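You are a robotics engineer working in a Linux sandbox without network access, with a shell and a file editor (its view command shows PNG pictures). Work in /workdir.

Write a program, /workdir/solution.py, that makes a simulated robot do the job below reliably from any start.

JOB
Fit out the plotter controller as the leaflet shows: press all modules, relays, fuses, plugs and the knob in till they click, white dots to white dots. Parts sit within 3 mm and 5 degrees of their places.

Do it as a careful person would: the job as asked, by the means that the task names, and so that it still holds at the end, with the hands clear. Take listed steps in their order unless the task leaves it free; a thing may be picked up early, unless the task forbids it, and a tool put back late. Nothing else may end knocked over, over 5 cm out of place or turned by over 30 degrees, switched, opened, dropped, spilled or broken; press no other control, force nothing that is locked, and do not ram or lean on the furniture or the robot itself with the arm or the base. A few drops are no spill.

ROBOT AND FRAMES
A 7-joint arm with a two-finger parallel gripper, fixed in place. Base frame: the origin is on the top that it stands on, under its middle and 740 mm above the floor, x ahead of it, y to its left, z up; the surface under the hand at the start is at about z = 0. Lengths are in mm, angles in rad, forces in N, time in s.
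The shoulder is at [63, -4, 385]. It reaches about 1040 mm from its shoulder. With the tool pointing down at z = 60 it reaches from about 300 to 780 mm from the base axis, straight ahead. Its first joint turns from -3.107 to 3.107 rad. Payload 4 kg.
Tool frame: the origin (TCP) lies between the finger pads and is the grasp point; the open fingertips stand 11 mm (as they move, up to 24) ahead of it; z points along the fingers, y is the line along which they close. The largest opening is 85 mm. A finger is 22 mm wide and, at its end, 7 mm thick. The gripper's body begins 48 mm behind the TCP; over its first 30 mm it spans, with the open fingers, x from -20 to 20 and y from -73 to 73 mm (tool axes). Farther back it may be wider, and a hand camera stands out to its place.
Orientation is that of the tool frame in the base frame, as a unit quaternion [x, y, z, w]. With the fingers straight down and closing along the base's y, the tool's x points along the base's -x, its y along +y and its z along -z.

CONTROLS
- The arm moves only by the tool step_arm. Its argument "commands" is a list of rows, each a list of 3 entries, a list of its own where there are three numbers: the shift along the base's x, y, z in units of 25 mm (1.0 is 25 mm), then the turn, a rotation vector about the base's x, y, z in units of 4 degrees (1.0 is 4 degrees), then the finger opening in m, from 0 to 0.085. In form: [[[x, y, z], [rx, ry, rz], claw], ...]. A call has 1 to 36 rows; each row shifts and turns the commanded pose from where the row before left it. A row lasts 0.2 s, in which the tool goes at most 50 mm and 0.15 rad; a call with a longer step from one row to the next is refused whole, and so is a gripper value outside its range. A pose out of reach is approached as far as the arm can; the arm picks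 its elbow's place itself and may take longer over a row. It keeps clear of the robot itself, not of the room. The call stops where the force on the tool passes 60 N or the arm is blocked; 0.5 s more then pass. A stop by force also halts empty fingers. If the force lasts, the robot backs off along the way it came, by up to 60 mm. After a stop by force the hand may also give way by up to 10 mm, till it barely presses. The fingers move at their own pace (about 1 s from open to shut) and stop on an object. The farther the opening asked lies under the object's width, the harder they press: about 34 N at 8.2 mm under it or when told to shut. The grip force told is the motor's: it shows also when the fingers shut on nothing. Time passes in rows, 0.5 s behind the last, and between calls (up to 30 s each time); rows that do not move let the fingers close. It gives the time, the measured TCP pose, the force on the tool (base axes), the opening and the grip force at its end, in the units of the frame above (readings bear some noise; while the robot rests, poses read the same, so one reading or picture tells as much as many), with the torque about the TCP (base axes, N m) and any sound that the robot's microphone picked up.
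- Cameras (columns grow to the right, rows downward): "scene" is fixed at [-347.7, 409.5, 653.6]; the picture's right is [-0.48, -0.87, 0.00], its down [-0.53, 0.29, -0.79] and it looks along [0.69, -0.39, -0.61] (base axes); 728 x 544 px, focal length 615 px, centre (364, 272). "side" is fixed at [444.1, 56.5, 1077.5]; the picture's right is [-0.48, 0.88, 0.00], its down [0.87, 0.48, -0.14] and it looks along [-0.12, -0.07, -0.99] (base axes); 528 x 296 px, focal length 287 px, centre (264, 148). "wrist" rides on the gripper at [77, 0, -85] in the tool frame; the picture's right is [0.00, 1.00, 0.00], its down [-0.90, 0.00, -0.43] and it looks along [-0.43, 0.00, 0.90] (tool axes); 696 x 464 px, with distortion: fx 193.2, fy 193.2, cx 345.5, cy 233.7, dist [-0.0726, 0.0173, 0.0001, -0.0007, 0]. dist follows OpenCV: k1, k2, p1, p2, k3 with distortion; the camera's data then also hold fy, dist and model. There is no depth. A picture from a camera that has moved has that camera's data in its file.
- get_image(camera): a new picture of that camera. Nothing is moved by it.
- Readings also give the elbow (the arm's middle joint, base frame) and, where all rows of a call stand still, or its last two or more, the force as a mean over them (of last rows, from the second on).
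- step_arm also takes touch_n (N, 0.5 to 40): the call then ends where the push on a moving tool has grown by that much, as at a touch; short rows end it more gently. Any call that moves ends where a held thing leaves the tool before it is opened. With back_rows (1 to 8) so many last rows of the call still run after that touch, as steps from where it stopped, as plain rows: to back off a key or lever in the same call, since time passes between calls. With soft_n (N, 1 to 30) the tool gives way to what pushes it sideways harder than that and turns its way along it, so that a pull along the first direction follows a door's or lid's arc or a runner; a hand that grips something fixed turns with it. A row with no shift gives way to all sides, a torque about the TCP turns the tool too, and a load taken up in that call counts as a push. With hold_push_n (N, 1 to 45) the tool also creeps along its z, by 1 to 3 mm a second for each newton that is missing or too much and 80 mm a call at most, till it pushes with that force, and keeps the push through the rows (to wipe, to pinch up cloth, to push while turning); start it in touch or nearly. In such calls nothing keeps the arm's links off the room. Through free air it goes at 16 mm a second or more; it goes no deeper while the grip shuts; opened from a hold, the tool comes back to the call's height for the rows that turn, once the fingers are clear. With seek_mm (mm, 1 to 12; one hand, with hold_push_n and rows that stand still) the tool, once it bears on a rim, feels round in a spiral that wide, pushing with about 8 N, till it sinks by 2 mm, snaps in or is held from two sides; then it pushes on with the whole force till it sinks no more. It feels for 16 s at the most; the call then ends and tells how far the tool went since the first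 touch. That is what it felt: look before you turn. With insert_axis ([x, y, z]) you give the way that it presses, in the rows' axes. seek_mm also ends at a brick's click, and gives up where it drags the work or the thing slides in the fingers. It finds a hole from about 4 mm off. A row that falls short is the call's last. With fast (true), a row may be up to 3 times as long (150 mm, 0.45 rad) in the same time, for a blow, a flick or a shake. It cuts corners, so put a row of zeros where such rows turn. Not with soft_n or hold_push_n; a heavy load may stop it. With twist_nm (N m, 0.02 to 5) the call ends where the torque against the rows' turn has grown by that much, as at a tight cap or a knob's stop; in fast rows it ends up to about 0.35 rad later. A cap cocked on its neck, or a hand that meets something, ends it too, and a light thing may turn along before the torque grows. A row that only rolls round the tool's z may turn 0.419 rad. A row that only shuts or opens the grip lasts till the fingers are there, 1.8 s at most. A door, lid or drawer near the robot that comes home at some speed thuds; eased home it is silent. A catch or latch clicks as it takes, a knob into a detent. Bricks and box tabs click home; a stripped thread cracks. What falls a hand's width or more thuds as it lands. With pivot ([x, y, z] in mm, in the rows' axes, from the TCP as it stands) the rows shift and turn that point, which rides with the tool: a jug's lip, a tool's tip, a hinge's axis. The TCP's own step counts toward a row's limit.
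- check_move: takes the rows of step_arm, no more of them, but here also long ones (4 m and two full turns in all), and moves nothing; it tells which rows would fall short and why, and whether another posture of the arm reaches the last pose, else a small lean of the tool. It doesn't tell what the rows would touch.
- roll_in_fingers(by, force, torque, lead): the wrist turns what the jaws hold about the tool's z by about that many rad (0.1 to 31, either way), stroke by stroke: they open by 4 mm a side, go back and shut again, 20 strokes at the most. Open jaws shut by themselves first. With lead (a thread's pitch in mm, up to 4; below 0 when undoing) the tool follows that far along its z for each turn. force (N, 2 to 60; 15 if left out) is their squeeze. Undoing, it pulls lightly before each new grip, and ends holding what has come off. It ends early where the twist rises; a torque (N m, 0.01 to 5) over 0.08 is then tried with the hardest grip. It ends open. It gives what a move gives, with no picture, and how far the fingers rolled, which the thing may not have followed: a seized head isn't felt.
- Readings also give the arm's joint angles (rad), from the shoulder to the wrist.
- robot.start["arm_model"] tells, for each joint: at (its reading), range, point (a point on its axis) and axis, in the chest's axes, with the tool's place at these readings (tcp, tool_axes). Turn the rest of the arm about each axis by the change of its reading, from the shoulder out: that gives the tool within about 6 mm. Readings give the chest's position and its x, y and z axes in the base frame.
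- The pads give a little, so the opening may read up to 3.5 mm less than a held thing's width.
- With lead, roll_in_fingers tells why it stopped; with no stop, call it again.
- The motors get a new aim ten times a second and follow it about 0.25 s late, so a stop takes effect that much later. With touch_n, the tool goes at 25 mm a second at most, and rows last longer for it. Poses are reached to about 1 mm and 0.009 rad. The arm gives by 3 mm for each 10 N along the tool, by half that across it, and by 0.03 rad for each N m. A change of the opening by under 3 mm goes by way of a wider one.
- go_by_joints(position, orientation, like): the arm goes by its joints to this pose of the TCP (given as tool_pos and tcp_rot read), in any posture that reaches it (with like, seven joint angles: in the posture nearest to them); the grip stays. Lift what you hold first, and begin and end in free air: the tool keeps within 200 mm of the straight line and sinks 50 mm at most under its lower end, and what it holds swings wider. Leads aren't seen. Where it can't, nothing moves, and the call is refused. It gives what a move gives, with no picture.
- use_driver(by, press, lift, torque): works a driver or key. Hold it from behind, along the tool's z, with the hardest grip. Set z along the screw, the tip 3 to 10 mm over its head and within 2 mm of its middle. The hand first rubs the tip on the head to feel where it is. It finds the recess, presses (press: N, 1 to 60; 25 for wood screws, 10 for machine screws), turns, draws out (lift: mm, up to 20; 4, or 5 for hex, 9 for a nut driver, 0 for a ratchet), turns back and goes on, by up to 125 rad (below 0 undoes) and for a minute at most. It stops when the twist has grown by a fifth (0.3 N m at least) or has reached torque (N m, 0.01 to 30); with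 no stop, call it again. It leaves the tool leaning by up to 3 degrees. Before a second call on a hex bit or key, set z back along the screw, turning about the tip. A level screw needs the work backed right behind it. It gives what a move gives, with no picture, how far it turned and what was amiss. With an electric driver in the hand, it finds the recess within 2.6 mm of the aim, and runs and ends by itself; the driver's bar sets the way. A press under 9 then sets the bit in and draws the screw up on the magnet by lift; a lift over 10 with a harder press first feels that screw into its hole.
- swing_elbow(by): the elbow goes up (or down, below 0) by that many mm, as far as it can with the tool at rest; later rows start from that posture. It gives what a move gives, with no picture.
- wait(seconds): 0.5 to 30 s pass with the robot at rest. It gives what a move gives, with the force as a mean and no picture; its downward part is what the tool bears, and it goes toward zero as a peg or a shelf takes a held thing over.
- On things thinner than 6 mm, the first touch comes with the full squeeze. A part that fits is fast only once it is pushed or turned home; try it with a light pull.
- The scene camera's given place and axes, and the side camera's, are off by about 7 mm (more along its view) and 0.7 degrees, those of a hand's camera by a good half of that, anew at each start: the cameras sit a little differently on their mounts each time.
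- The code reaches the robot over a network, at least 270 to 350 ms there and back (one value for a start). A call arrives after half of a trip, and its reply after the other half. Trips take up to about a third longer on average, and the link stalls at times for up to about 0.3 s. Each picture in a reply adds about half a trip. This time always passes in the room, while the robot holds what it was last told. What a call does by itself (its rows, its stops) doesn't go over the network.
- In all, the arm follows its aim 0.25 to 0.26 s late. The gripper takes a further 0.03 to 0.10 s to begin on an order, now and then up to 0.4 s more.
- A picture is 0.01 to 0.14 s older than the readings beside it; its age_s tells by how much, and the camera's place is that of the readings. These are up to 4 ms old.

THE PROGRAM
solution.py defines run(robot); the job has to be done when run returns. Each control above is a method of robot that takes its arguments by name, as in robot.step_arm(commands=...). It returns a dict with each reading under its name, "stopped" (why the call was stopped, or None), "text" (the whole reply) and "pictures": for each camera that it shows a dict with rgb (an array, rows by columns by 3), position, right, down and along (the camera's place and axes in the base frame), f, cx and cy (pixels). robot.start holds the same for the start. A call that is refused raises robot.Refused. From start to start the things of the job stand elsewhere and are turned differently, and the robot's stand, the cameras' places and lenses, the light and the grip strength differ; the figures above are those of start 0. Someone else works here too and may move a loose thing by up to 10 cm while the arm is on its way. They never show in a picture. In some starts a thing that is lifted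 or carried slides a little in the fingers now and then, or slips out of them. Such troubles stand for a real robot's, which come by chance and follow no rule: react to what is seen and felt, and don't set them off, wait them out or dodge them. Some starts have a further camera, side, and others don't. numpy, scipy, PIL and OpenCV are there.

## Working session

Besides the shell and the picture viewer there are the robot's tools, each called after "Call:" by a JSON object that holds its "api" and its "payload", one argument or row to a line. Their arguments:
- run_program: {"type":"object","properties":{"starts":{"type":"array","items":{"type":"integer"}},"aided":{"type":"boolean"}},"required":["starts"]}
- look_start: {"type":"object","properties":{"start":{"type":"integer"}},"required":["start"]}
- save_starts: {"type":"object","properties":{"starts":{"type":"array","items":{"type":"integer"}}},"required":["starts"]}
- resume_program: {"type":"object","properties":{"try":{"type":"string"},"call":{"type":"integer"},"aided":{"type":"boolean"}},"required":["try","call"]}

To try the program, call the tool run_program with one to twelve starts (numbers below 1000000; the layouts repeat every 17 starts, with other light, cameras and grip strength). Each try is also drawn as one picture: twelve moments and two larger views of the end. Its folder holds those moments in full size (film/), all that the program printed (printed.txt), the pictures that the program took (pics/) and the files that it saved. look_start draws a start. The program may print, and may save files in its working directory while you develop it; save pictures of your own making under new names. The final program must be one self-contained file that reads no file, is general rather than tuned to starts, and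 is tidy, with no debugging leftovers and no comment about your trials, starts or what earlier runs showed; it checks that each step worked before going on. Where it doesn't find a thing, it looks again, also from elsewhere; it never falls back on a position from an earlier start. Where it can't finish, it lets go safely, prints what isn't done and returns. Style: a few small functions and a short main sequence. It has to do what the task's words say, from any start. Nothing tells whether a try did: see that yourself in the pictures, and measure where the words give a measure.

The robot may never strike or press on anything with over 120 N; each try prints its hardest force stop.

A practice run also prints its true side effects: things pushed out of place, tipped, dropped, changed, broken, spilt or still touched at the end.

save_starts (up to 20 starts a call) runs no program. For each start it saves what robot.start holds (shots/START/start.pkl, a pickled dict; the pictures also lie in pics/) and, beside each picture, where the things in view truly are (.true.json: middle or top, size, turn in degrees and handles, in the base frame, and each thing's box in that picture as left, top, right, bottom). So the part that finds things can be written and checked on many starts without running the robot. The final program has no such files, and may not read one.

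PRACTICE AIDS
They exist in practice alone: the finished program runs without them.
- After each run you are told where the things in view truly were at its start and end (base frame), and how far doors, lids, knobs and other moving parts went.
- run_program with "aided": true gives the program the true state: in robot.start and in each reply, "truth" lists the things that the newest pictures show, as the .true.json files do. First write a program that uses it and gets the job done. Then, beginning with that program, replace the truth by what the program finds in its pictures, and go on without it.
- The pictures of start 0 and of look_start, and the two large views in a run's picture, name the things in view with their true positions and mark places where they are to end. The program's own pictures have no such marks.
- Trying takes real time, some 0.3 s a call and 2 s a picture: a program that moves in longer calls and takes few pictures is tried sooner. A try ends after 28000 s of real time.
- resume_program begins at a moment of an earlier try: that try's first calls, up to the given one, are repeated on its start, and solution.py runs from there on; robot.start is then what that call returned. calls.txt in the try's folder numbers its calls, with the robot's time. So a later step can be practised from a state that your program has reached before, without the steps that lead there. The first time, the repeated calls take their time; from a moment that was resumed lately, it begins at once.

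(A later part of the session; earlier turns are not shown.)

```bash
cd /workdir && ls && wc -l src/*.py dev/*.py && ls runs | tail -20
```

```text
ba.py
body.py
build.py
dev
devlib.py
dump.py
e.py
ed.py
ev1.py
ev2.py
fitdim.py
geo.py
kin.py
lib.py
mk.sh
mkknown.py
mkworld.py
mkworld2.py
mock.py
mock2.py
mont.py
mt.sh
pics
prof.py
runs
shots
solution.py
src
start0
t1.py
t2.py
t3.py
t4.py
t5.py
t6.py
tmp
viz.py
   181 src/a_base.py
   121 src/b_things.py
   241 src/c_arm.py
   133 src/d_see.py
   129 src/e_fit.py
   160 src/f_parts.py
   224 src/g_bench.py
   138 src/h_grasp.py
   177 src/i_job.py
    29 dev/e1.py
    21 dev/e2.py
    26 dev/e3.py
    46 dev/e4.py
    25 dev/e5.py
     5 dev/e6.py
    31 dev/hooks.py
    10 dev/known.py
    20 dev/room.py
    46 dev/trace.py
  1763 total
012_start7
013_start1
013_start7
014_start10
014_start11
014_start3
014_start4
014_start6
014_start9
015_start6
015_start9
016_start0
016_start1
016_start11
016_start13
016_start15
016_start2
016_start4
016_start5
016_start7
```

```bash
cd /workdir && cat src/a_base.py src/b_things.py src/c_arm.py
```

```text
"""Fits out the plotter controller: finds each part, stands it up if need be, and presses it into its socket.

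Lengths are in mm, forces in N and angles in degrees, except for joint angles. A pose is a 4 x 4 matrix.
"""
import contextlib
import copy
import functools
import itertools
from dataclasses import dataclass, field

import cv2
import numpy as np
from scipy import ndimage
from scipy.optimize import least_squares
from scipy.spatial.transform import Rotation

X, Y, Z = np.eye(3)


class Setback(Exception):
    """A step did not work out; the caller looks again and tries anew."""


class NoWay(Setback):
    """The arm cannot get there."""


# ---------------------------------------------------------------- geometry

def unit(v):
    return v / np.maximum(np.linalg.norm(v, axis=-1, keepdims=True), 1e-9)


def make_pose(axes, origin):
    axes, origin = np.asarray(axes, float), np.asarray(origin, float)
    pose = np.zeros(np.broadcast_shapes(axes.shape[:-2], origin.shape[:-1]) + (4, 4))
    pose[..., :3, :3], pose[..., :3, 3], pose[..., 3, 3] = axes, origin, 1
    return pose


def shift(by):
    return make_pose(np.eye(3), by)


def turn(axis, degrees=1.0):
    vectors = np.radians(degrees)[..., None] * np.asarray(axis, float)
    axes = Rotation.from_rotvec(vectors.reshape(-1, 3)).as_matrix()
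    return make_pose(axes.reshape(vectors.shape + (3,)), np.zeros(3))


def flat_pose(place):
    """The pose on the table for (x, y, yaw)."""
    place = np.asarray(place, float)
    return shift(place * (1, 1, 0)) @ turn(Z, place[..., 2])


def nudged(pose, step):
    """The pose shifted by step[:3] and turned about its own origin by step[3:], both in base axes."""
    return make_pose(turn(step[3:])[:3, :3] @ pose[:3, :3], pose[:3, 3] + step[:3])


def step_between(start, goal):
    spin = Rotation.from_matrix(goal[:3, :3] @ start[:3, :3].T).as_rotvec(degrees=True)
    return np.r_[goal[:3, 3] - start[:3, 3], spin]


def apply(pose, points):
    return np.asarray(points, float) @ np.swapaxes(pose[..., :3, :3], -1, -2) + pose[..., None, :3, 3]


def heading(v):
    return np.degrees(np.arctan2(v[..., 1], v[..., 0]))


def grid(*axes):
    return np.stack(np.meshgrid(*axes, indexing='ij'), -1).reshape(-1, len(axes)).astype(float)


inverse = np.linalg.inv


def heights(poses, halves):
    """The lowest and highest levels of boxes."""
    reach = (np.abs(poses[..., 2, :3]) * halves).sum(-1)
    return poses[..., 2, 3] - reach, poses[..., 2, 3] + reach


@dataclass
class Boxes:
    """Oriented boxes, for telling what would touch what."""
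    poses: np.ndarray
    halves: np.ndarray

    def __add__(self, other):
        return Boxes(np.concatenate([self.poses, other.poses]), np.concatenate([self.halves, other.halves]))

    def above(self, level):
        """The boxes that reach above the level."""
        tall = heights(self.poses, self.halves)[1] > level
        return Boxes(self.poses[tall], self.halves[tall])

    def distances(self, points):
        """From each point to each box."""
        planes, points = np.float32(inverse(self.poses)).transpose(1, 2, 0), np.float32(points)
        outside = np.array([np.abs(points @ plane[:3] + plane[3]) - half for plane, half in zip(planes, np.float32(self.halves.T))])
        return np.sqrt((np.maximum(outside, 0) ** 2).sum(0)) + np.minimum(outside.max(0), 0)

    def gaps(self, movers, poses, limit):
        """For each pose of the movers, their least gap to these boxes, up to the limit."""
        placed = poses[:, None] @ movers.poses
        near = self.distances(placed[..., :3, 3]) < np.linalg.norm(movers.halves, axis=1)[:, None] + limit
        near &= heights(placed, movers.halves)[0][..., None] < heights(self.poses, self.halves)[1] + limit
        pose, mover, box = np.nonzero(near)
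        relative = inverse(self.poses)[box] @ placed[pose, mover]
        own = np.swapaxes(relative[:, :3, :3], 1, 2)
        axes = np.concatenate([np.broadcast_to(np.eye(3), own.shape), own]
                              + [unit(np.cross(own, edge) + 1e-6) for edge in (X, Y, Z)], 1)
        apart = (np.abs(axes @ relative[:, :3, 3:]) - np.abs(axes) @ self.halves[box, :, None]
                 - np.abs(axes @ relative[:, :3, :3]) @ movers.halves[mover, :, None])
        least = np.full(len(poses), float(limit))
        np.minimum.at(least, pose, apart[..., 0].max(1, initial=-np.inf))
        return least


def box(material, x, y, z, round_about=-1):
    """A solid; each span is (from, to) or a half width about zero. It is a cylinder if given an axis."""
    spans = [span if isinstance(span, tuple) else (-span, span) for span in (x, y, z)]
    return material, np.sort(spans), round_about


def about(middle, half):
    return middle - half, middle + half


def ring(material, x, y, half_x, half_y, wall, z):
    return ([box(material, about(x + side * (half_x - wall / 2), wall / 2), about(y, half_y), z) for side in (-1, 1)]
            + [box(material, about(x, half_x), about(y + side * (half_y - wall / 2), wall / 2), z) for side in (-1, 1)])


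def disc(material, x, y, radius, z):
    return box(material, about(x, radius), about(y, radius), z, 2)


class Model:
    """A rigid thing made of boxes and cylinders."""

    def __init__(self, solids):
        names, spans, round_about = zip(*solids)
        self.solids, self.spans, self.round_about = solids, np.array(spans, float), np.array(round_about)
        self.materials, self.made_of = np.unique(names, return_inverse=True)
        self.low, self.high = self.spans[..., 0].min(0), self.spans[..., 1].max(0)
        self.middle, self.radius = (self.low + self.high) / 2, np.linalg.norm(self.high - self.low) / 2

    def shifted(self, by):
        return [(name, spans + np.array(by)[:, None], axis) for name, spans, axis in self.solids]

    def boxes(self, pose=np.eye(4), margin=0.0):
        return Boxes(pose @ shift(self.spans.mean(2)), np.ptp(self.spans, axis=2) / 2 + margin)

    def hull(self, pose=np.eye(4), margin=0.0):
        return Boxes(pose @ shift([self.middle]), np.array([(self.high - self.low) / 2 + margin]))

    def cast(self, origin, rays):
        """For unit rays from one point: how far they go, and the face hit (3 * material + axis; -1 for none)."""
        rays, ends = np.float32(rays + 1e-7), np.float32(self.spans - origin[:, None])
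        grazing = (ends[..., 0] * ends[..., 1]).sum(1)
        solid, ray = np.nonzero(ends.mean(2) @ rays.T > np.where(grazing > 0, np.abs(grazing) ** 0.5, -np.inf)[:, None])
        (low, high), ways = ends.T.take(solid, 2), rays.T.take(ray, 1)
        enter, leave = np.minimum(low / ways, high / ways), np.maximum(low / ways, high / ways)
        for axis in set(self.round_about) - {-1}:
            across = np.ix_([axis - 1, axis - 2], self.round_about[solid] == axis)
            (u, v), (du, dv) = (low[across] + high[across]) / 2, ways[across]
            inside = (du * du + dv * dv) * (high[across][0] - u) ** 2 - (u * dv - v * du) ** 2
            root = np.sign(inside) * np.sqrt(np.abs(inside))
            enter[across], leave[across] = ((u * du + v * dv + side * root) / (du * du + dv * dv) for side in (-1, 1))
        reach = enter.max(0)
        hits = np.flatnonzero((reach < leave.min(0)) & (reach > 0))
        hits = hits[np.argsort(-reach[hits])]
        depth, face = np.full(len(rays), np.inf, np.float32), np.full(len(rays), -1)
        depth[ray[hits]], face[ray[hits]] = reach[hits], 3 * self.made_of[solid[hits]] + enter[:, hits].argmax(0)
        return depth, face

# ---------------------------------------------------------------- what the things look like

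COLOURS = dict(table=(130, 151, 166), wood=(200, 184, 156), grey=(95, 97, 105), white=(215, 215, 215),
               black=(25, 25, 27), pcb=(38, 98, 62), print=(100, 130, 108), ink=(35, 60, 45), green=(55, 150, 80),
               orange=(205, 110, 50), red=(175, 55, 55), yellow=(210, 175, 55), blue=(45, 90, 175),
               purple=(90, 50, 125), metal=(150, 148, 148), gold=(150, 125, 75), screen=(35, 38, 42), text=(115, 140, 190))
COLOURS.update({'dark ' + name: 0.75 * np.array(COLOURS[name]) for name in ('green', 'orange')})

LEAFLET_LEAN = turn(X, 60)
LEAFLET = Model([box('white', 210, (0, 300), (-2, 0))]
                + [box(name, x, y, (0, 0.1)) for name, x, y in (
                    ('ink', (-190, -115), (198, 238)), ('ink', (-78, 26), (22, 77)), ('ink', (77, 176), (12, 79)),
                    ('print', (-86, -14), (195, 232)), ('print', (2, 66), (184, 216)), ('print', (114, 190), (195, 235)),
                    ('print', (-200, -132), (99, 150)), ('print', (-65, 182), (99, 161)), ('print', (-200, -101), (10, 75)))])
LEAFLET_STAND = Model([box('white', 210, (3, 155), (0, 3))])
BIN = Model([box('white', (-305, 0), (0, 462), (0, 78))])
BIN_SIGHT = Model([box('white', (-6, 0), (0, 462), (0, 75)), box('white', (-150, 0), (0, 6), (0, 75)),
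                   box('table', (-5, 22), (-40, 440), (-1, 0)), box('table', (-100, 22), (-40, 5), (-1, 0))])
WALLS = Model([box('wall', (-500, 1300), (480, 700), (0, 1500)), box('wall', (1070, 1300), (-600, 700), (0, 1500))])
TABLE = Model([box('table', 2000, 2000, (-50, 0))])
SURVEY = np.array([(130 + 240 * i, -200 + 140 * side * (-1) ** i, 0) for i in range(4) for side in (1, -1)])

TRAY_TOP = 9.0
TRAY_SIGHT = Model([box('wood', 115, 120, (0, TRAY_TOP)), box('table', 135, 140, (-1, 0))])
WORKPLACE = Model([box('wood', about(x, 115), 120, (0, TRAY_TOP)) for x in (-262, 262)]
                  + [box('pcb', 60, 70, (0, 20)), box('table', (-410, 480), (-240, 170), (-1, 0))])
NESTS = ([(x, 78.5, 10.4, 13, 3) for x in (-78, -26, 26, 78)] + [(-55, -5, 22, 11.7, 3), (46, -5, 16.2, 15, 3)],
         [(x, 78.5, 13, 7, 5) for x in (-78, -26, 26, 78)] + [(-78, 5, 10.5, 7, 5)]
         + [(x, 5, 11.6, 4.7, 6.3) for x in (-10, 50.5)] + [(x, -70, 9.3, 10.8, 4) for x in (-70, -10)])
TRAYS = [Model([box('wood', 115, 120, (0, TRAY_TOP))]
               + [wall for *nest, height in nests for wall in ring('grey', *nest, 2.5, (TRAY_TOP, TRAY_TOP + height))])
         for nests in NESTS]


@dataclass(eq=False)
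class Kind:
    """A kind of part, with its origin amid the tips of its pins.

    Fitted, it has the board's axes and its origin lies seat above the circuit board. Spins are the turns about its z
    that leave it the same, and rests the (roll, pitch) in which it can lie.
    """
    name: str
    colour: str
    model: Model
    socket: Model
    places: list
    seat: float
    spins: tuple = (0,)
    rests: tuple = ((0, 0), (90, 0), (-90, 0), (0, 90), (0, -90), (180, 0))
    more_handles: tuple = ()


def pins(xs, ys, length):
    return [box('gold', about(x, 0.35), about(y, 0.35), (0, length)) for x in xs for y in ys]


def row(count, pitch=2.54):
    return (np.arange(count) - (count - 1) / 2) * pitch


def plug(name, colour, poles, places):
    half = 2.5 * poles
    return Kind(name, colour, Model(
        [box(colour, half, 6, (7.9, 22)), box('dark ' + colour, half - 1.5, 3, (0, 7.9))]
        + [disc('black', x, 1, 1.65, (21, 22.02)) for x in row(poles, 5.08)]
        + [box('metal', about(x, 1.9), (-6.02, -5), about(16, 1.9), 1) for x in row(poles, 5.08)]),
        Model(ring(colour, 0, 0, half + 0.9, 4.85, 1.5, (0, 10))), places, 2.9)


def fuse(colour, place):
    return Kind(colour + ' fuse', colour, Model(
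        [box(colour, 9.4, 2.4, (6.6, 18.7))] + [box('metal', about(x, 2.4), 0.4, (0, 6.6)) for x in (-4.65, 4.65)]),
        Model([box('black', 9.15, 2.45, (0, 9.2)), box(colour, 13.6, 6.5, (0, 0.02))]), [place], 3.2, (0, 180), ((90, 0),))


MOTOR_PLUG = plug('motor plug', 'green', 4, [(x, 54) for x in (-80, -38, 4, 46)])
POWER_PLUG = plug('power plug', 'orange', 3, [(86, 54)])
DRIVER = Kind('driver', 'purple', Model(
    [box('metal', 6, (-4, 9), (10.3, 21.8)), box('purple', 7.5, 10.15, (8.6, 10.3)),
     disc('white', -3.1, -7.5, 1.9, (10, 10.32)), disc('white', 3.6, -7.6, 1.4, (10, 11.3))]
    + [box('black', about(x, 1.15), 10.1, (6.1, 8.6)) for x in (-6.35, 6.35)] + pins((-6.35, 6.35), row(8), 6.1)),
    Model([box('black', about(x, 1.85), 10.8, (0, 8.2)) for x in (-6.35, 6.35)]
          + [disc('black', 0, 3, 2.8, (0, 7.5)), disc('white', -3, -14.7, 2.3, (0, 0.02))]),
    [(x, 10) for x in (-80, -38, 4, 46)], 2.1, rests=((0, 0), (96, 0), (-118, 0), (0, 98), (0, -98), (180, 0)),
    more_handles=(box('edges', 7.5, 10.15, (7, 10.3)),))
PROCESSOR = Kind('processor', 'red', Model(
    [box('red', 22.4, 8.9, (12.7, 14.3)), box('metal', (-22.9, -15.4), 3.7, (14.3, 18.3)),
     disc('white', -11, -5, 1.95, (14, 14.32)), box('metal', about(14.4, 2.2), 2, (14.3, 15.8)),
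     box('black', about(1.4, 4.5), 4.5, (14.3, 15.3))]
    + [box('black', 18.8, about(y, 1.25), (6.6, 12.7)) for y in (-7.62, 7.62)] + pins(row(15), (-7.62, 7.62), 6.6)),
    Model([box('black', 19.6, about(y, 1.85), (0, 8.1)) for y in (-7.62, 7.62)] + [disc('white', -11, -13.5, 2.3, (0, 0.02))]),
    [(-76, -42)], 1.9, more_handles=(box('edges', 18.8, 8.9, (6.6, 14.3)),))
DISPLAY = Kind('display', 'black', Model(
    [box('grey', 19.8, 13.7, (6, 15.9)), box('screen', 17, (-7, 10.8), (15, 15.92)), disc('white', -14.2, -10.4, 1.9, (15, 15.92))]
    + pins(row(10), [11], 6) + pins(row(4), [-11], 6)),
    Model([box('black', 13.2, about(11, 1.95), (0, 8.1)), box('black', 5.6, about(-11, 1.95), (0, 8.1)),
           disc('white', -14, -18, 2.3, (0, 0.02))]), [(-18, -42)], 2.4)
RELAY = Kind('relay', 'blue', Model(
    [box('blue', 7.45, 9.3, (6.5, 21.8)), box('white', 7, (5.2, 8.2), (21, 21.82)), box('text', 5.2, (-2.6, -0.4), (21, 21.82))]
    + pins(row(5), [6.5], 6.5) + pins(row(2), [-6.5], 6.5)),
    Model([box('black', 6.95, about(6.5, 1.95), (0, 8.1)), box('black', 3.15, about(-6.5, 1.95), (0, 8.1)),
           box('white', 7.6, about(12, 1.55), (0, 0.02))]), [(56, -44), (88, -44)], 2.3)
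KNOB = Kind('knob', 'black', Model([disc('black', 0, 0, 9.1, (0, 15.9)), disc('metal', 0, 0, 8, (15, 16.1))]),
            Model([box('metal', 5.5, 5.5, (0, 6)), disc('metal', 0, 0, 4.3, (6, 10)), disc('metal', 0, 0, 2.9, (10, 22))]),
            [(25, -44)], 12, tuple(range(0, 360, 15)), ((0, 0), (90, 0), (180, 0)))
LEAFLET_ORDER = (MOTOR_PLUG, POWER_PLUG, DRIVER, fuse('yellow', (86, -10)), fuse('red', (86, 22)),
                 PROCESSOR, DISPLAY, RELAY, KNOB)

PCB = 20.0
BOARD_BASE = Model([box('grey', 115, 80, (0, 10)), box('pcb', 105, 70, (10, PCB))])
BOARD = Model(BOARD_BASE.solids + [solid for kind in LEAFLET_ORDER for place in kind.places
                                   for solid in kind.socket.shifted((*place, PCB))])
BOARD_SIGHTS = [(x, y, PCB) for x, y in ((-70, 40), (70, 40), (70, -40), (-70, -40), (0, 0))]
DOTS = [(x, -4.7, PCB, 2.3) for x in (-83, -41, 1, 43)] + [(-32, -59.9, PCB, 2.3)]
SCREWS = [(x, y, PCB + 0.9, 2.5) for x in (-100, 100) for y in (-65, 65)]
VIAS = [(x, y, PCB, 0.8) for x, y in (
    (-87.3, 39.3), (-43.6, 41.6), (19.1, 40.6), (7.8, 31.3), (34.5, 33.8), (56.9, 40.8), (-67.6, -12), (-56.8, -1.3),
    (-19.8, -5), (3.6, -27.7), (5.7, -33.9), (5.4, -43.1), (-46.3, -48.9), (45, -24.3), (60.7, -14.8), (-97, -27.7),
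    (-65.3, 11.1), (-63.7, 20.8))]
MARKS = np.array(DOTS + SCREWS + VIAS)

# ---------------------------------------------------------------- the arm and its hand

SHOULDER, UPPER_ARM, FOREARM, WRIST_TO_TCP = np.array([60, 0, 384.8]), 420.8, 314.4, 309.5
CAMERA_MOUNT = shift((76.9, 0, -84.7)) @ turn(Y, -25.5) @ turn(Z, 90)
POINTING_DOWN = turn(Y, 180)
STAND = Model([box('plate', (-90, 120), (-128, 212), (70, 100)), box('foot', (-95, 105), 95, (0, 70)),
               box('column', about(60, 45), 45, (100, 300)), box('pole', about(-52, 30), about(172, 30), (100, 1500)),
               box('flange', about(-52, 44), about(172, 44), (100, 115)), box('head', about(-52, 90), about(172, 90), (790, 1500))])


def tip_reach(opening):
    """How far the fingertips stand ahead of the TCP."""
    return np.sqrt(57.15 ** 2 - (opening / 2 - 5.2) ** 2) - 32.95


def hand_model(opening, sweep=0.0):
    """The pads exactly, the rest with room to spare, while the fingers open further by sweep."""
    tip, inner = tip_reach(opening), (opening + sweep) / 2
    solids = [box(name, width, (side * opening / 2, side * (inner + thick)), (tip - back, tip - front))
              for name, width, thick, back, front in (('pad', 11, 7, 38, 0), ('finger', 11, 15, 42, 6),
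                                                      ('knuckle', 17, 34, 62, 38)) for side in (-1, 1)]
    return Model(solids + [box('links', 22, min(inner + 56, 77), (-100, tip - 56)), box('body', 41, 43, (-215, -92)),
                           box('connector', (-59, -30), 24, (-128, -76)), box('camera', (38, 103), 18, (-128, -76)),
                           box('sensor', (30, 84), 54, (-168, -124))])


def wrist_of(poses):
    """From the shoulder to the wrist, for each pose of the tool."""
    return poses[:, :3, 3] - WRIST_TO_TCP * poses[:, :3, 2] - SHOULDER


class Kinematics:
    def __init__(self, start):
        model = start['arm_model']
        chest = np.array(start['chest position'])
        self.rest, self.axes = np.array(model['at']), unit(np.array(model['axis']))
        self.points, self.limits = np.array(model['point']) + chest, np.array(model['range'])
        self.tool = make_pose(Rotation.from_matrix(np.transpose(model['tool_axes'])).as_matrix(), model['tcp'] + chest)

    def forward(self, joints):
        """The tool's pose and the joints' places for each row of joint angles."""
        chain, places = np.eye(4), []
        for point, axis, angle in zip(self.points, self.axes, np.degrees(joints - self.rest).T):
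            chain = chain @ shift(point) @ turn(axis, angle) @ shift(-point)
            places.append(apply(chain, [point])[:, 0])
        return chain @ self.tool, np.stack(places, 1)

    @staticmethod
    def backward(poses, swivel, flipped):
        """Joint angles with the elbow swung out by swivel, leaving aside the links' small sideways offsets."""
        def euler(m, near):
            angles = np.stack([np.arctan2(m[:, 1, 2], m[:, 0, 2]), np.arccos(np.clip(m[:, 2, 2], -1, 1)),
                               np.arctan2(m[:, 2, 1], -m[:, 2, 0])], 1)
            other = np.cos(angles[:, 0] - near) < 0
            angles[other] = angles[other] * (1, -1, 1) + (np.pi, 0, np.pi)
            return (angles + np.pi) % (2 * np.pi) - np.pi

        wrist = wrist_of(poses)
        span, bearing = np.linalg.norm(wrist, axis=1), heading(wrist)
        bend = np.arccos(np.clip((span ** 2 - UPPER_ARM ** 2 - FOREARM ** 2) / (2 * UPPER_ARM * FOREARM), -1, 1))
        lean = np.arccos(wrist[:, 2] / span) - np.arctan2(FOREARM * np.sin(bend), UPPER_ARM + FOREARM * np.cos(bend))
        upper = turn(unit(wrist), swivel) @ turn(Z, bearing) @ turn(Y, np.degrees(lean))
        hand = np.swapaxes(upper @ turn(Y, np.degrees(bend)), 1, 2) @ poses @ turn(Z, 180)
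        return np.c_[euler(upper, np.radians(bearing)) * (1, 1, -1), bend, euler(hand, np.pi * flipped) * (-1, 1, -1)]

    def pulled(self, joints, pose):
        """The posture near these joint angles that comes closest to the pose."""
        for _ in range(12):
            here, *moved = self.forward(joints + np.r_[np.zeros((1, 7)), 1e-3 * np.eye(7)])[0]
            weights = np.repeat((1, 5), 3)
            slopes = np.transpose([step_between(here, there) * weights for there in moved]) * 1e3
            step = slopes.T @ np.linalg.solve(slopes @ slopes.T + 400 * np.eye(6), step_between(here, pose) * weights)
            joints = np.clip(joints + step / max(1, 4 * np.abs(step).max()), *(self.limits + (0.06, -0.06)).T)
            joints[3] = max(joints[3], 0.3)
        return joints

    def slack(self, joints):
        """How far the tightest joint is from its end, or the elbow from being stretched."""
        room = np.minimum(joints - self.limits[:, 0], self.limits[:, 1] - joints)
        room[..., 3] = np.minimum(2 * room[..., 3], joints[..., 3] - 0.25)
        return room.min(-1)

    @staticmethod
    def link_gaps(places, obstacles):
        """How far the links stay from the obstacles, and the wrist from the shoulder."""
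        share = np.linspace(0.2, 1, 7)[:, None, None]
        beads = np.concatenate([places[:, a] + share * (places[:, b] - places[:, a]) for a, b in ((1, 3), (3, 5), (5, 6))])
        column = SHOULDER * (1, 1, 0) + np.clip(beads[13:, :, 2:], 100, SHOULDER[2]) * Z
        return np.minimum(obstacles.above(50).distances(beads).min((0, 2)) - 52, np.linalg.norm(beads[13:] - column, axis=2).min(0) - 115)

    def postures(self, paths, obstacles, current):
        """For each path of poses, the cost of the best posture along it (inf for none) and its first joint angles."""
        costs, chosen = np.full(len(paths), np.inf), np.zeros((len(paths), 7))
        if not len(paths):
            return costs, chosen
        for swivel, flipped in itertools.product((0, 12, -12, 25, -25, 40, -40, 55, -55, 70, -70), (0, 1)):
            joints = self.backward(paths.reshape(-1, 4, 4), swivel, flipped).reshape(len(paths), -1, 7)
            slack = self.slack(joints).min(1)
            nimble = np.hypot(np.sin(joints[..., 5]), 0.5 * np.cos(joints[..., 4])).min(1)
            cost = (abs(swivel) / 40 + 0.05 * np.abs(joints[:, 0] - current).max(1) + 3 * np.maximum(np.abs(joints[:, 0, 4]) - 1.8, 0)
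                    + 5 * np.maximum(0.3 - slack, 0) + 5 * np.maximum(0.35 - nimble, 0))
            smooth = np.abs(np.diff(joints, axis=1)).max((1, 2), initial=0) < 0.7
            rows = np.flatnonzero((slack > 0.08) & smooth & (cost < costs))
            if len(rows):
                gaps = self.link_gaps(self.forward(joints[rows].reshape(-1, 7))[1], obstacles)
                rows = rows[gaps.reshape(len(rows), -1).min(1) > 15]
                costs[rows], chosen[rows] = cost[rows], joints[rows, 0]
        return costs, chosen

    def waypoints(self, start, goal):
        """The start, the goal, and postures that may be of use on the way."""
        nodes = [start, goal]
        line = np.linspace(start, goal, 5)
        poses = self.forward(line)[0]
        for joints, pose in zip(line[::4], poses[::4]):
            outward = unit((pose[:3, 3] - SHOULDER) * (1, 1, 0))
            for by in (40 * Z, 110 * Z, 260 * Z, -90 * pose[:3, 2], 70 * outward, 120 * (outward + Z), 120 * (Z - outward)):
                nodes.append(self.pulled(joints, shift(by) @ pose))
            nodes += [np.r_[np.radians(heading(outward)), 0.1, 0, 1.5, other[4:]] for other in (start, goal)]
        nodes += [np.r_[0.7 * joints[0], joints[1:]] for joints in nodes]
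        poses[:, :3, 3] = np.linspace(poses[0, :3, 3], poses[-1, :3, 3], 5) + 25 * Z
        return np.array(nodes + [self.pulled(joints, pose) for joints, pose in zip(line[1:-1], poses[1:-1])])

    def route(self, start, goal, hand, obstacles):
        """Postures from start to goal such that turning the joints evenly between them touches nothing."""
        def gaps(joints):
            poses, places = self.forward(joints)
            return np.minimum(obstacles.gaps(hand, poses, 18), self.link_gaps(places, obstacles) + 8)

        nodes = self.waypoints(start, goal)
        tools = self.forward(np.linspace(nodes[:, None], nodes, 3).reshape(-1, 7))[0][:, :3, 3].reshape(3, len(nodes), -1, 3)
        lengths = 0.3 + np.linalg.norm(nodes[:, None] - nodes, axis=2) + np.linalg.norm(np.diff(tools, axis=0), axis=3).sum(0) / 120
        needed = np.full(len(nodes), 17.0)
        needed[:2] = gaps(nodes[:2]) - 2
        reached, queue = {}, [(0.0, [0])]
        while queue and 1 not in reached:
            queue.sort(key=lambda entry: -entry[0] - (entry[1][-1] != 1) * lengths[entry[1][-1], 1])
            length, path = queue.pop()
            a, b = ([0] + path)[-2:]
            if b in reached:
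                continue
            share = np.linspace(0, 1, int(9 * lengths[a, b]))
            if (gaps(nodes[a] + share[:, None] * (nodes[b] - nodes[a])) >= min(needed[a], needed[b])).all():
                reached[b] = path
                queue += [(length + lengths[b, c], path + [c]) for c in range(len(nodes)) if c not in reached]
        if 1 not in reached:
            raise NoWay('no free way for the arm')
        return [joints for a, b in itertools.pairwise(nodes[reached[1]]) for joints in self.legs(a, b)]

    def legs(self, start, goal):
        """Splits a joint move until the tool neither strays far from the straight line nor sinks."""
        way = self.forward(np.linspace(start, goal, 15))[0][:, :3, 3]
        if np.abs(way - np.linspace(way[0], way[-1], 15)).max() < 110 and way[:, 2].min() > way[[0, -1], 2].min() - 30:
            return [goal]
        return self.legs(start, (start + goal) / 2) + self.legs((start + goal) / 2, goal)


class Arm:
    """Moves the robot and keeps its newest readings. The pose of a held part is given in the tool's frame."""

    def __init__(self, robot):
        self.robot, self.kinematics = robot, Kinematics(robot.start)
        self.mount, self.gains, self.held, self.clicks = CAMERA_MOUNT, np.ones(3), None, 0
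        self.read(robot.start)
        self.aim, self.asked = self.pose, min(self.opening, 85.0)

    def read(self, reply):
        self.pose = make_pose(Rotation.from_quat(reply['tcp_rot']).as_matrix(), reply['tool_pos'])
        self.joints, self.opening = np.array(reply['joint angles']), reply['grip_width']
        self.force = np.array(reply.get('mean force', reply['ft_force']))
        self.stopped = reply['stopped']
        self.clicks += sum(line.startswith('heard') and ('snap' in line or 'click' in line) for line in reply['text'].splitlines())
        if self.stopped:
            self.aim = self.pose
        if self.held and (self.opening < 2.5 or 'left the tool' in (self.stopped or '')):
            name, self.held = self.held.kind.name, None
            raise Setback(f'the {name} slipped out of the fingers')

    def send(self, steps, **options):
        rows = [[(step[:3] / 25).tolist(), (step[3:] / 4).tolist(), float(self.asked) / 1000] for step in steps]
        self.read(self.robot.step_arm(commands=rows, **options))

    def glide(self, goal, pace=12.0, rest=1, **options):
        """Goes straight to the goal, by pace mm a row."""
        step = step_between(self.aim, goal)
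        count = int(min(max(np.linalg.norm(step[:3]) / pace, np.linalg.norm(step[3:]) / 4), 34 - rest)) + 1
        self.aim = goal
        self.send([step / count] * count + [np.zeros(6)] * rest, **options)

    def settle(self, goal, **options):
        """Goes to the goal and corrects what the fingertips miss it by."""
        self.glide(nudged(self.aim, step_between(self.pose, goal)), rest=2, **options)
        for _ in range(6):
            if np.abs(apply(goal, [25 * Z]) - apply(self.pose, [25 * Z])).max() < 0.45 or self.stopped:
                break
            self.glide(nudged(self.aim, 0.6 * step_between(self.pose, goal)))

    def set_fingers(self, opening):
        self.asked = np.clip(opening, 0, 85)
        self.send([np.zeros(6)] * 3)

    def hand(self):
        boxes = hand_model(self.opening).boxes()
        return boxes + self.held.kind.model.hull(self.held.pose) if self.held else boxes

    def swing(self, joints):
        """Turns the joints evenly to these angles; if that is refused, leads the tool the same way and returns False."""
        count = int(min(12 * np.abs(joints - self.joints).sum() + 2, 37))
        way = self.kinematics.forward(np.linspace(self.joints, joints, count))[0]
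        self.aim = way[-1]
        try:
            self.read(self.robot.go_by_joints(position=self.aim[:3, 3].tolist(), like=joints.tolist(),
                                              orientation=Rotation.from_matrix(self.aim[:3, :3]).as_quat().tolist()))
            return True
        except self.robot.Refused:
            with contextlib.suppress(self.robot.Refused):
                self.send([step_between(*pair) for pair in itertools.pairwise(way)], touch_n=10)
            self.aim = self.pose
            return False

    def travel(self, pose, joints, obstacles):
        """Goes round the obstacles to the pose, in about that posture."""
        goal = self.kinematics.pulled(joints, pose)
        for _ in range(3):
            for joints in self.kinematics.route(self.joints, goal, self.hand(), obstacles):
                before = self.joints
                arrived = self.swing(joints)
                if self.stopped or np.linalg.norm(self.force) > 8:
                    self.swing(before)
                    raise NoWay('the arm met something on its way')
                if not arrived:
                    break
            else:
                return
        raise NoWay('the robot refuses to go there')

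    def look(self):
        picture = self.robot.get_image(camera='wrist')['pictures']['wrist']
        return View({**picture, 'rgb': picture['rgb'] * self.gains}, self.opening, self.mount, self.joints)
```

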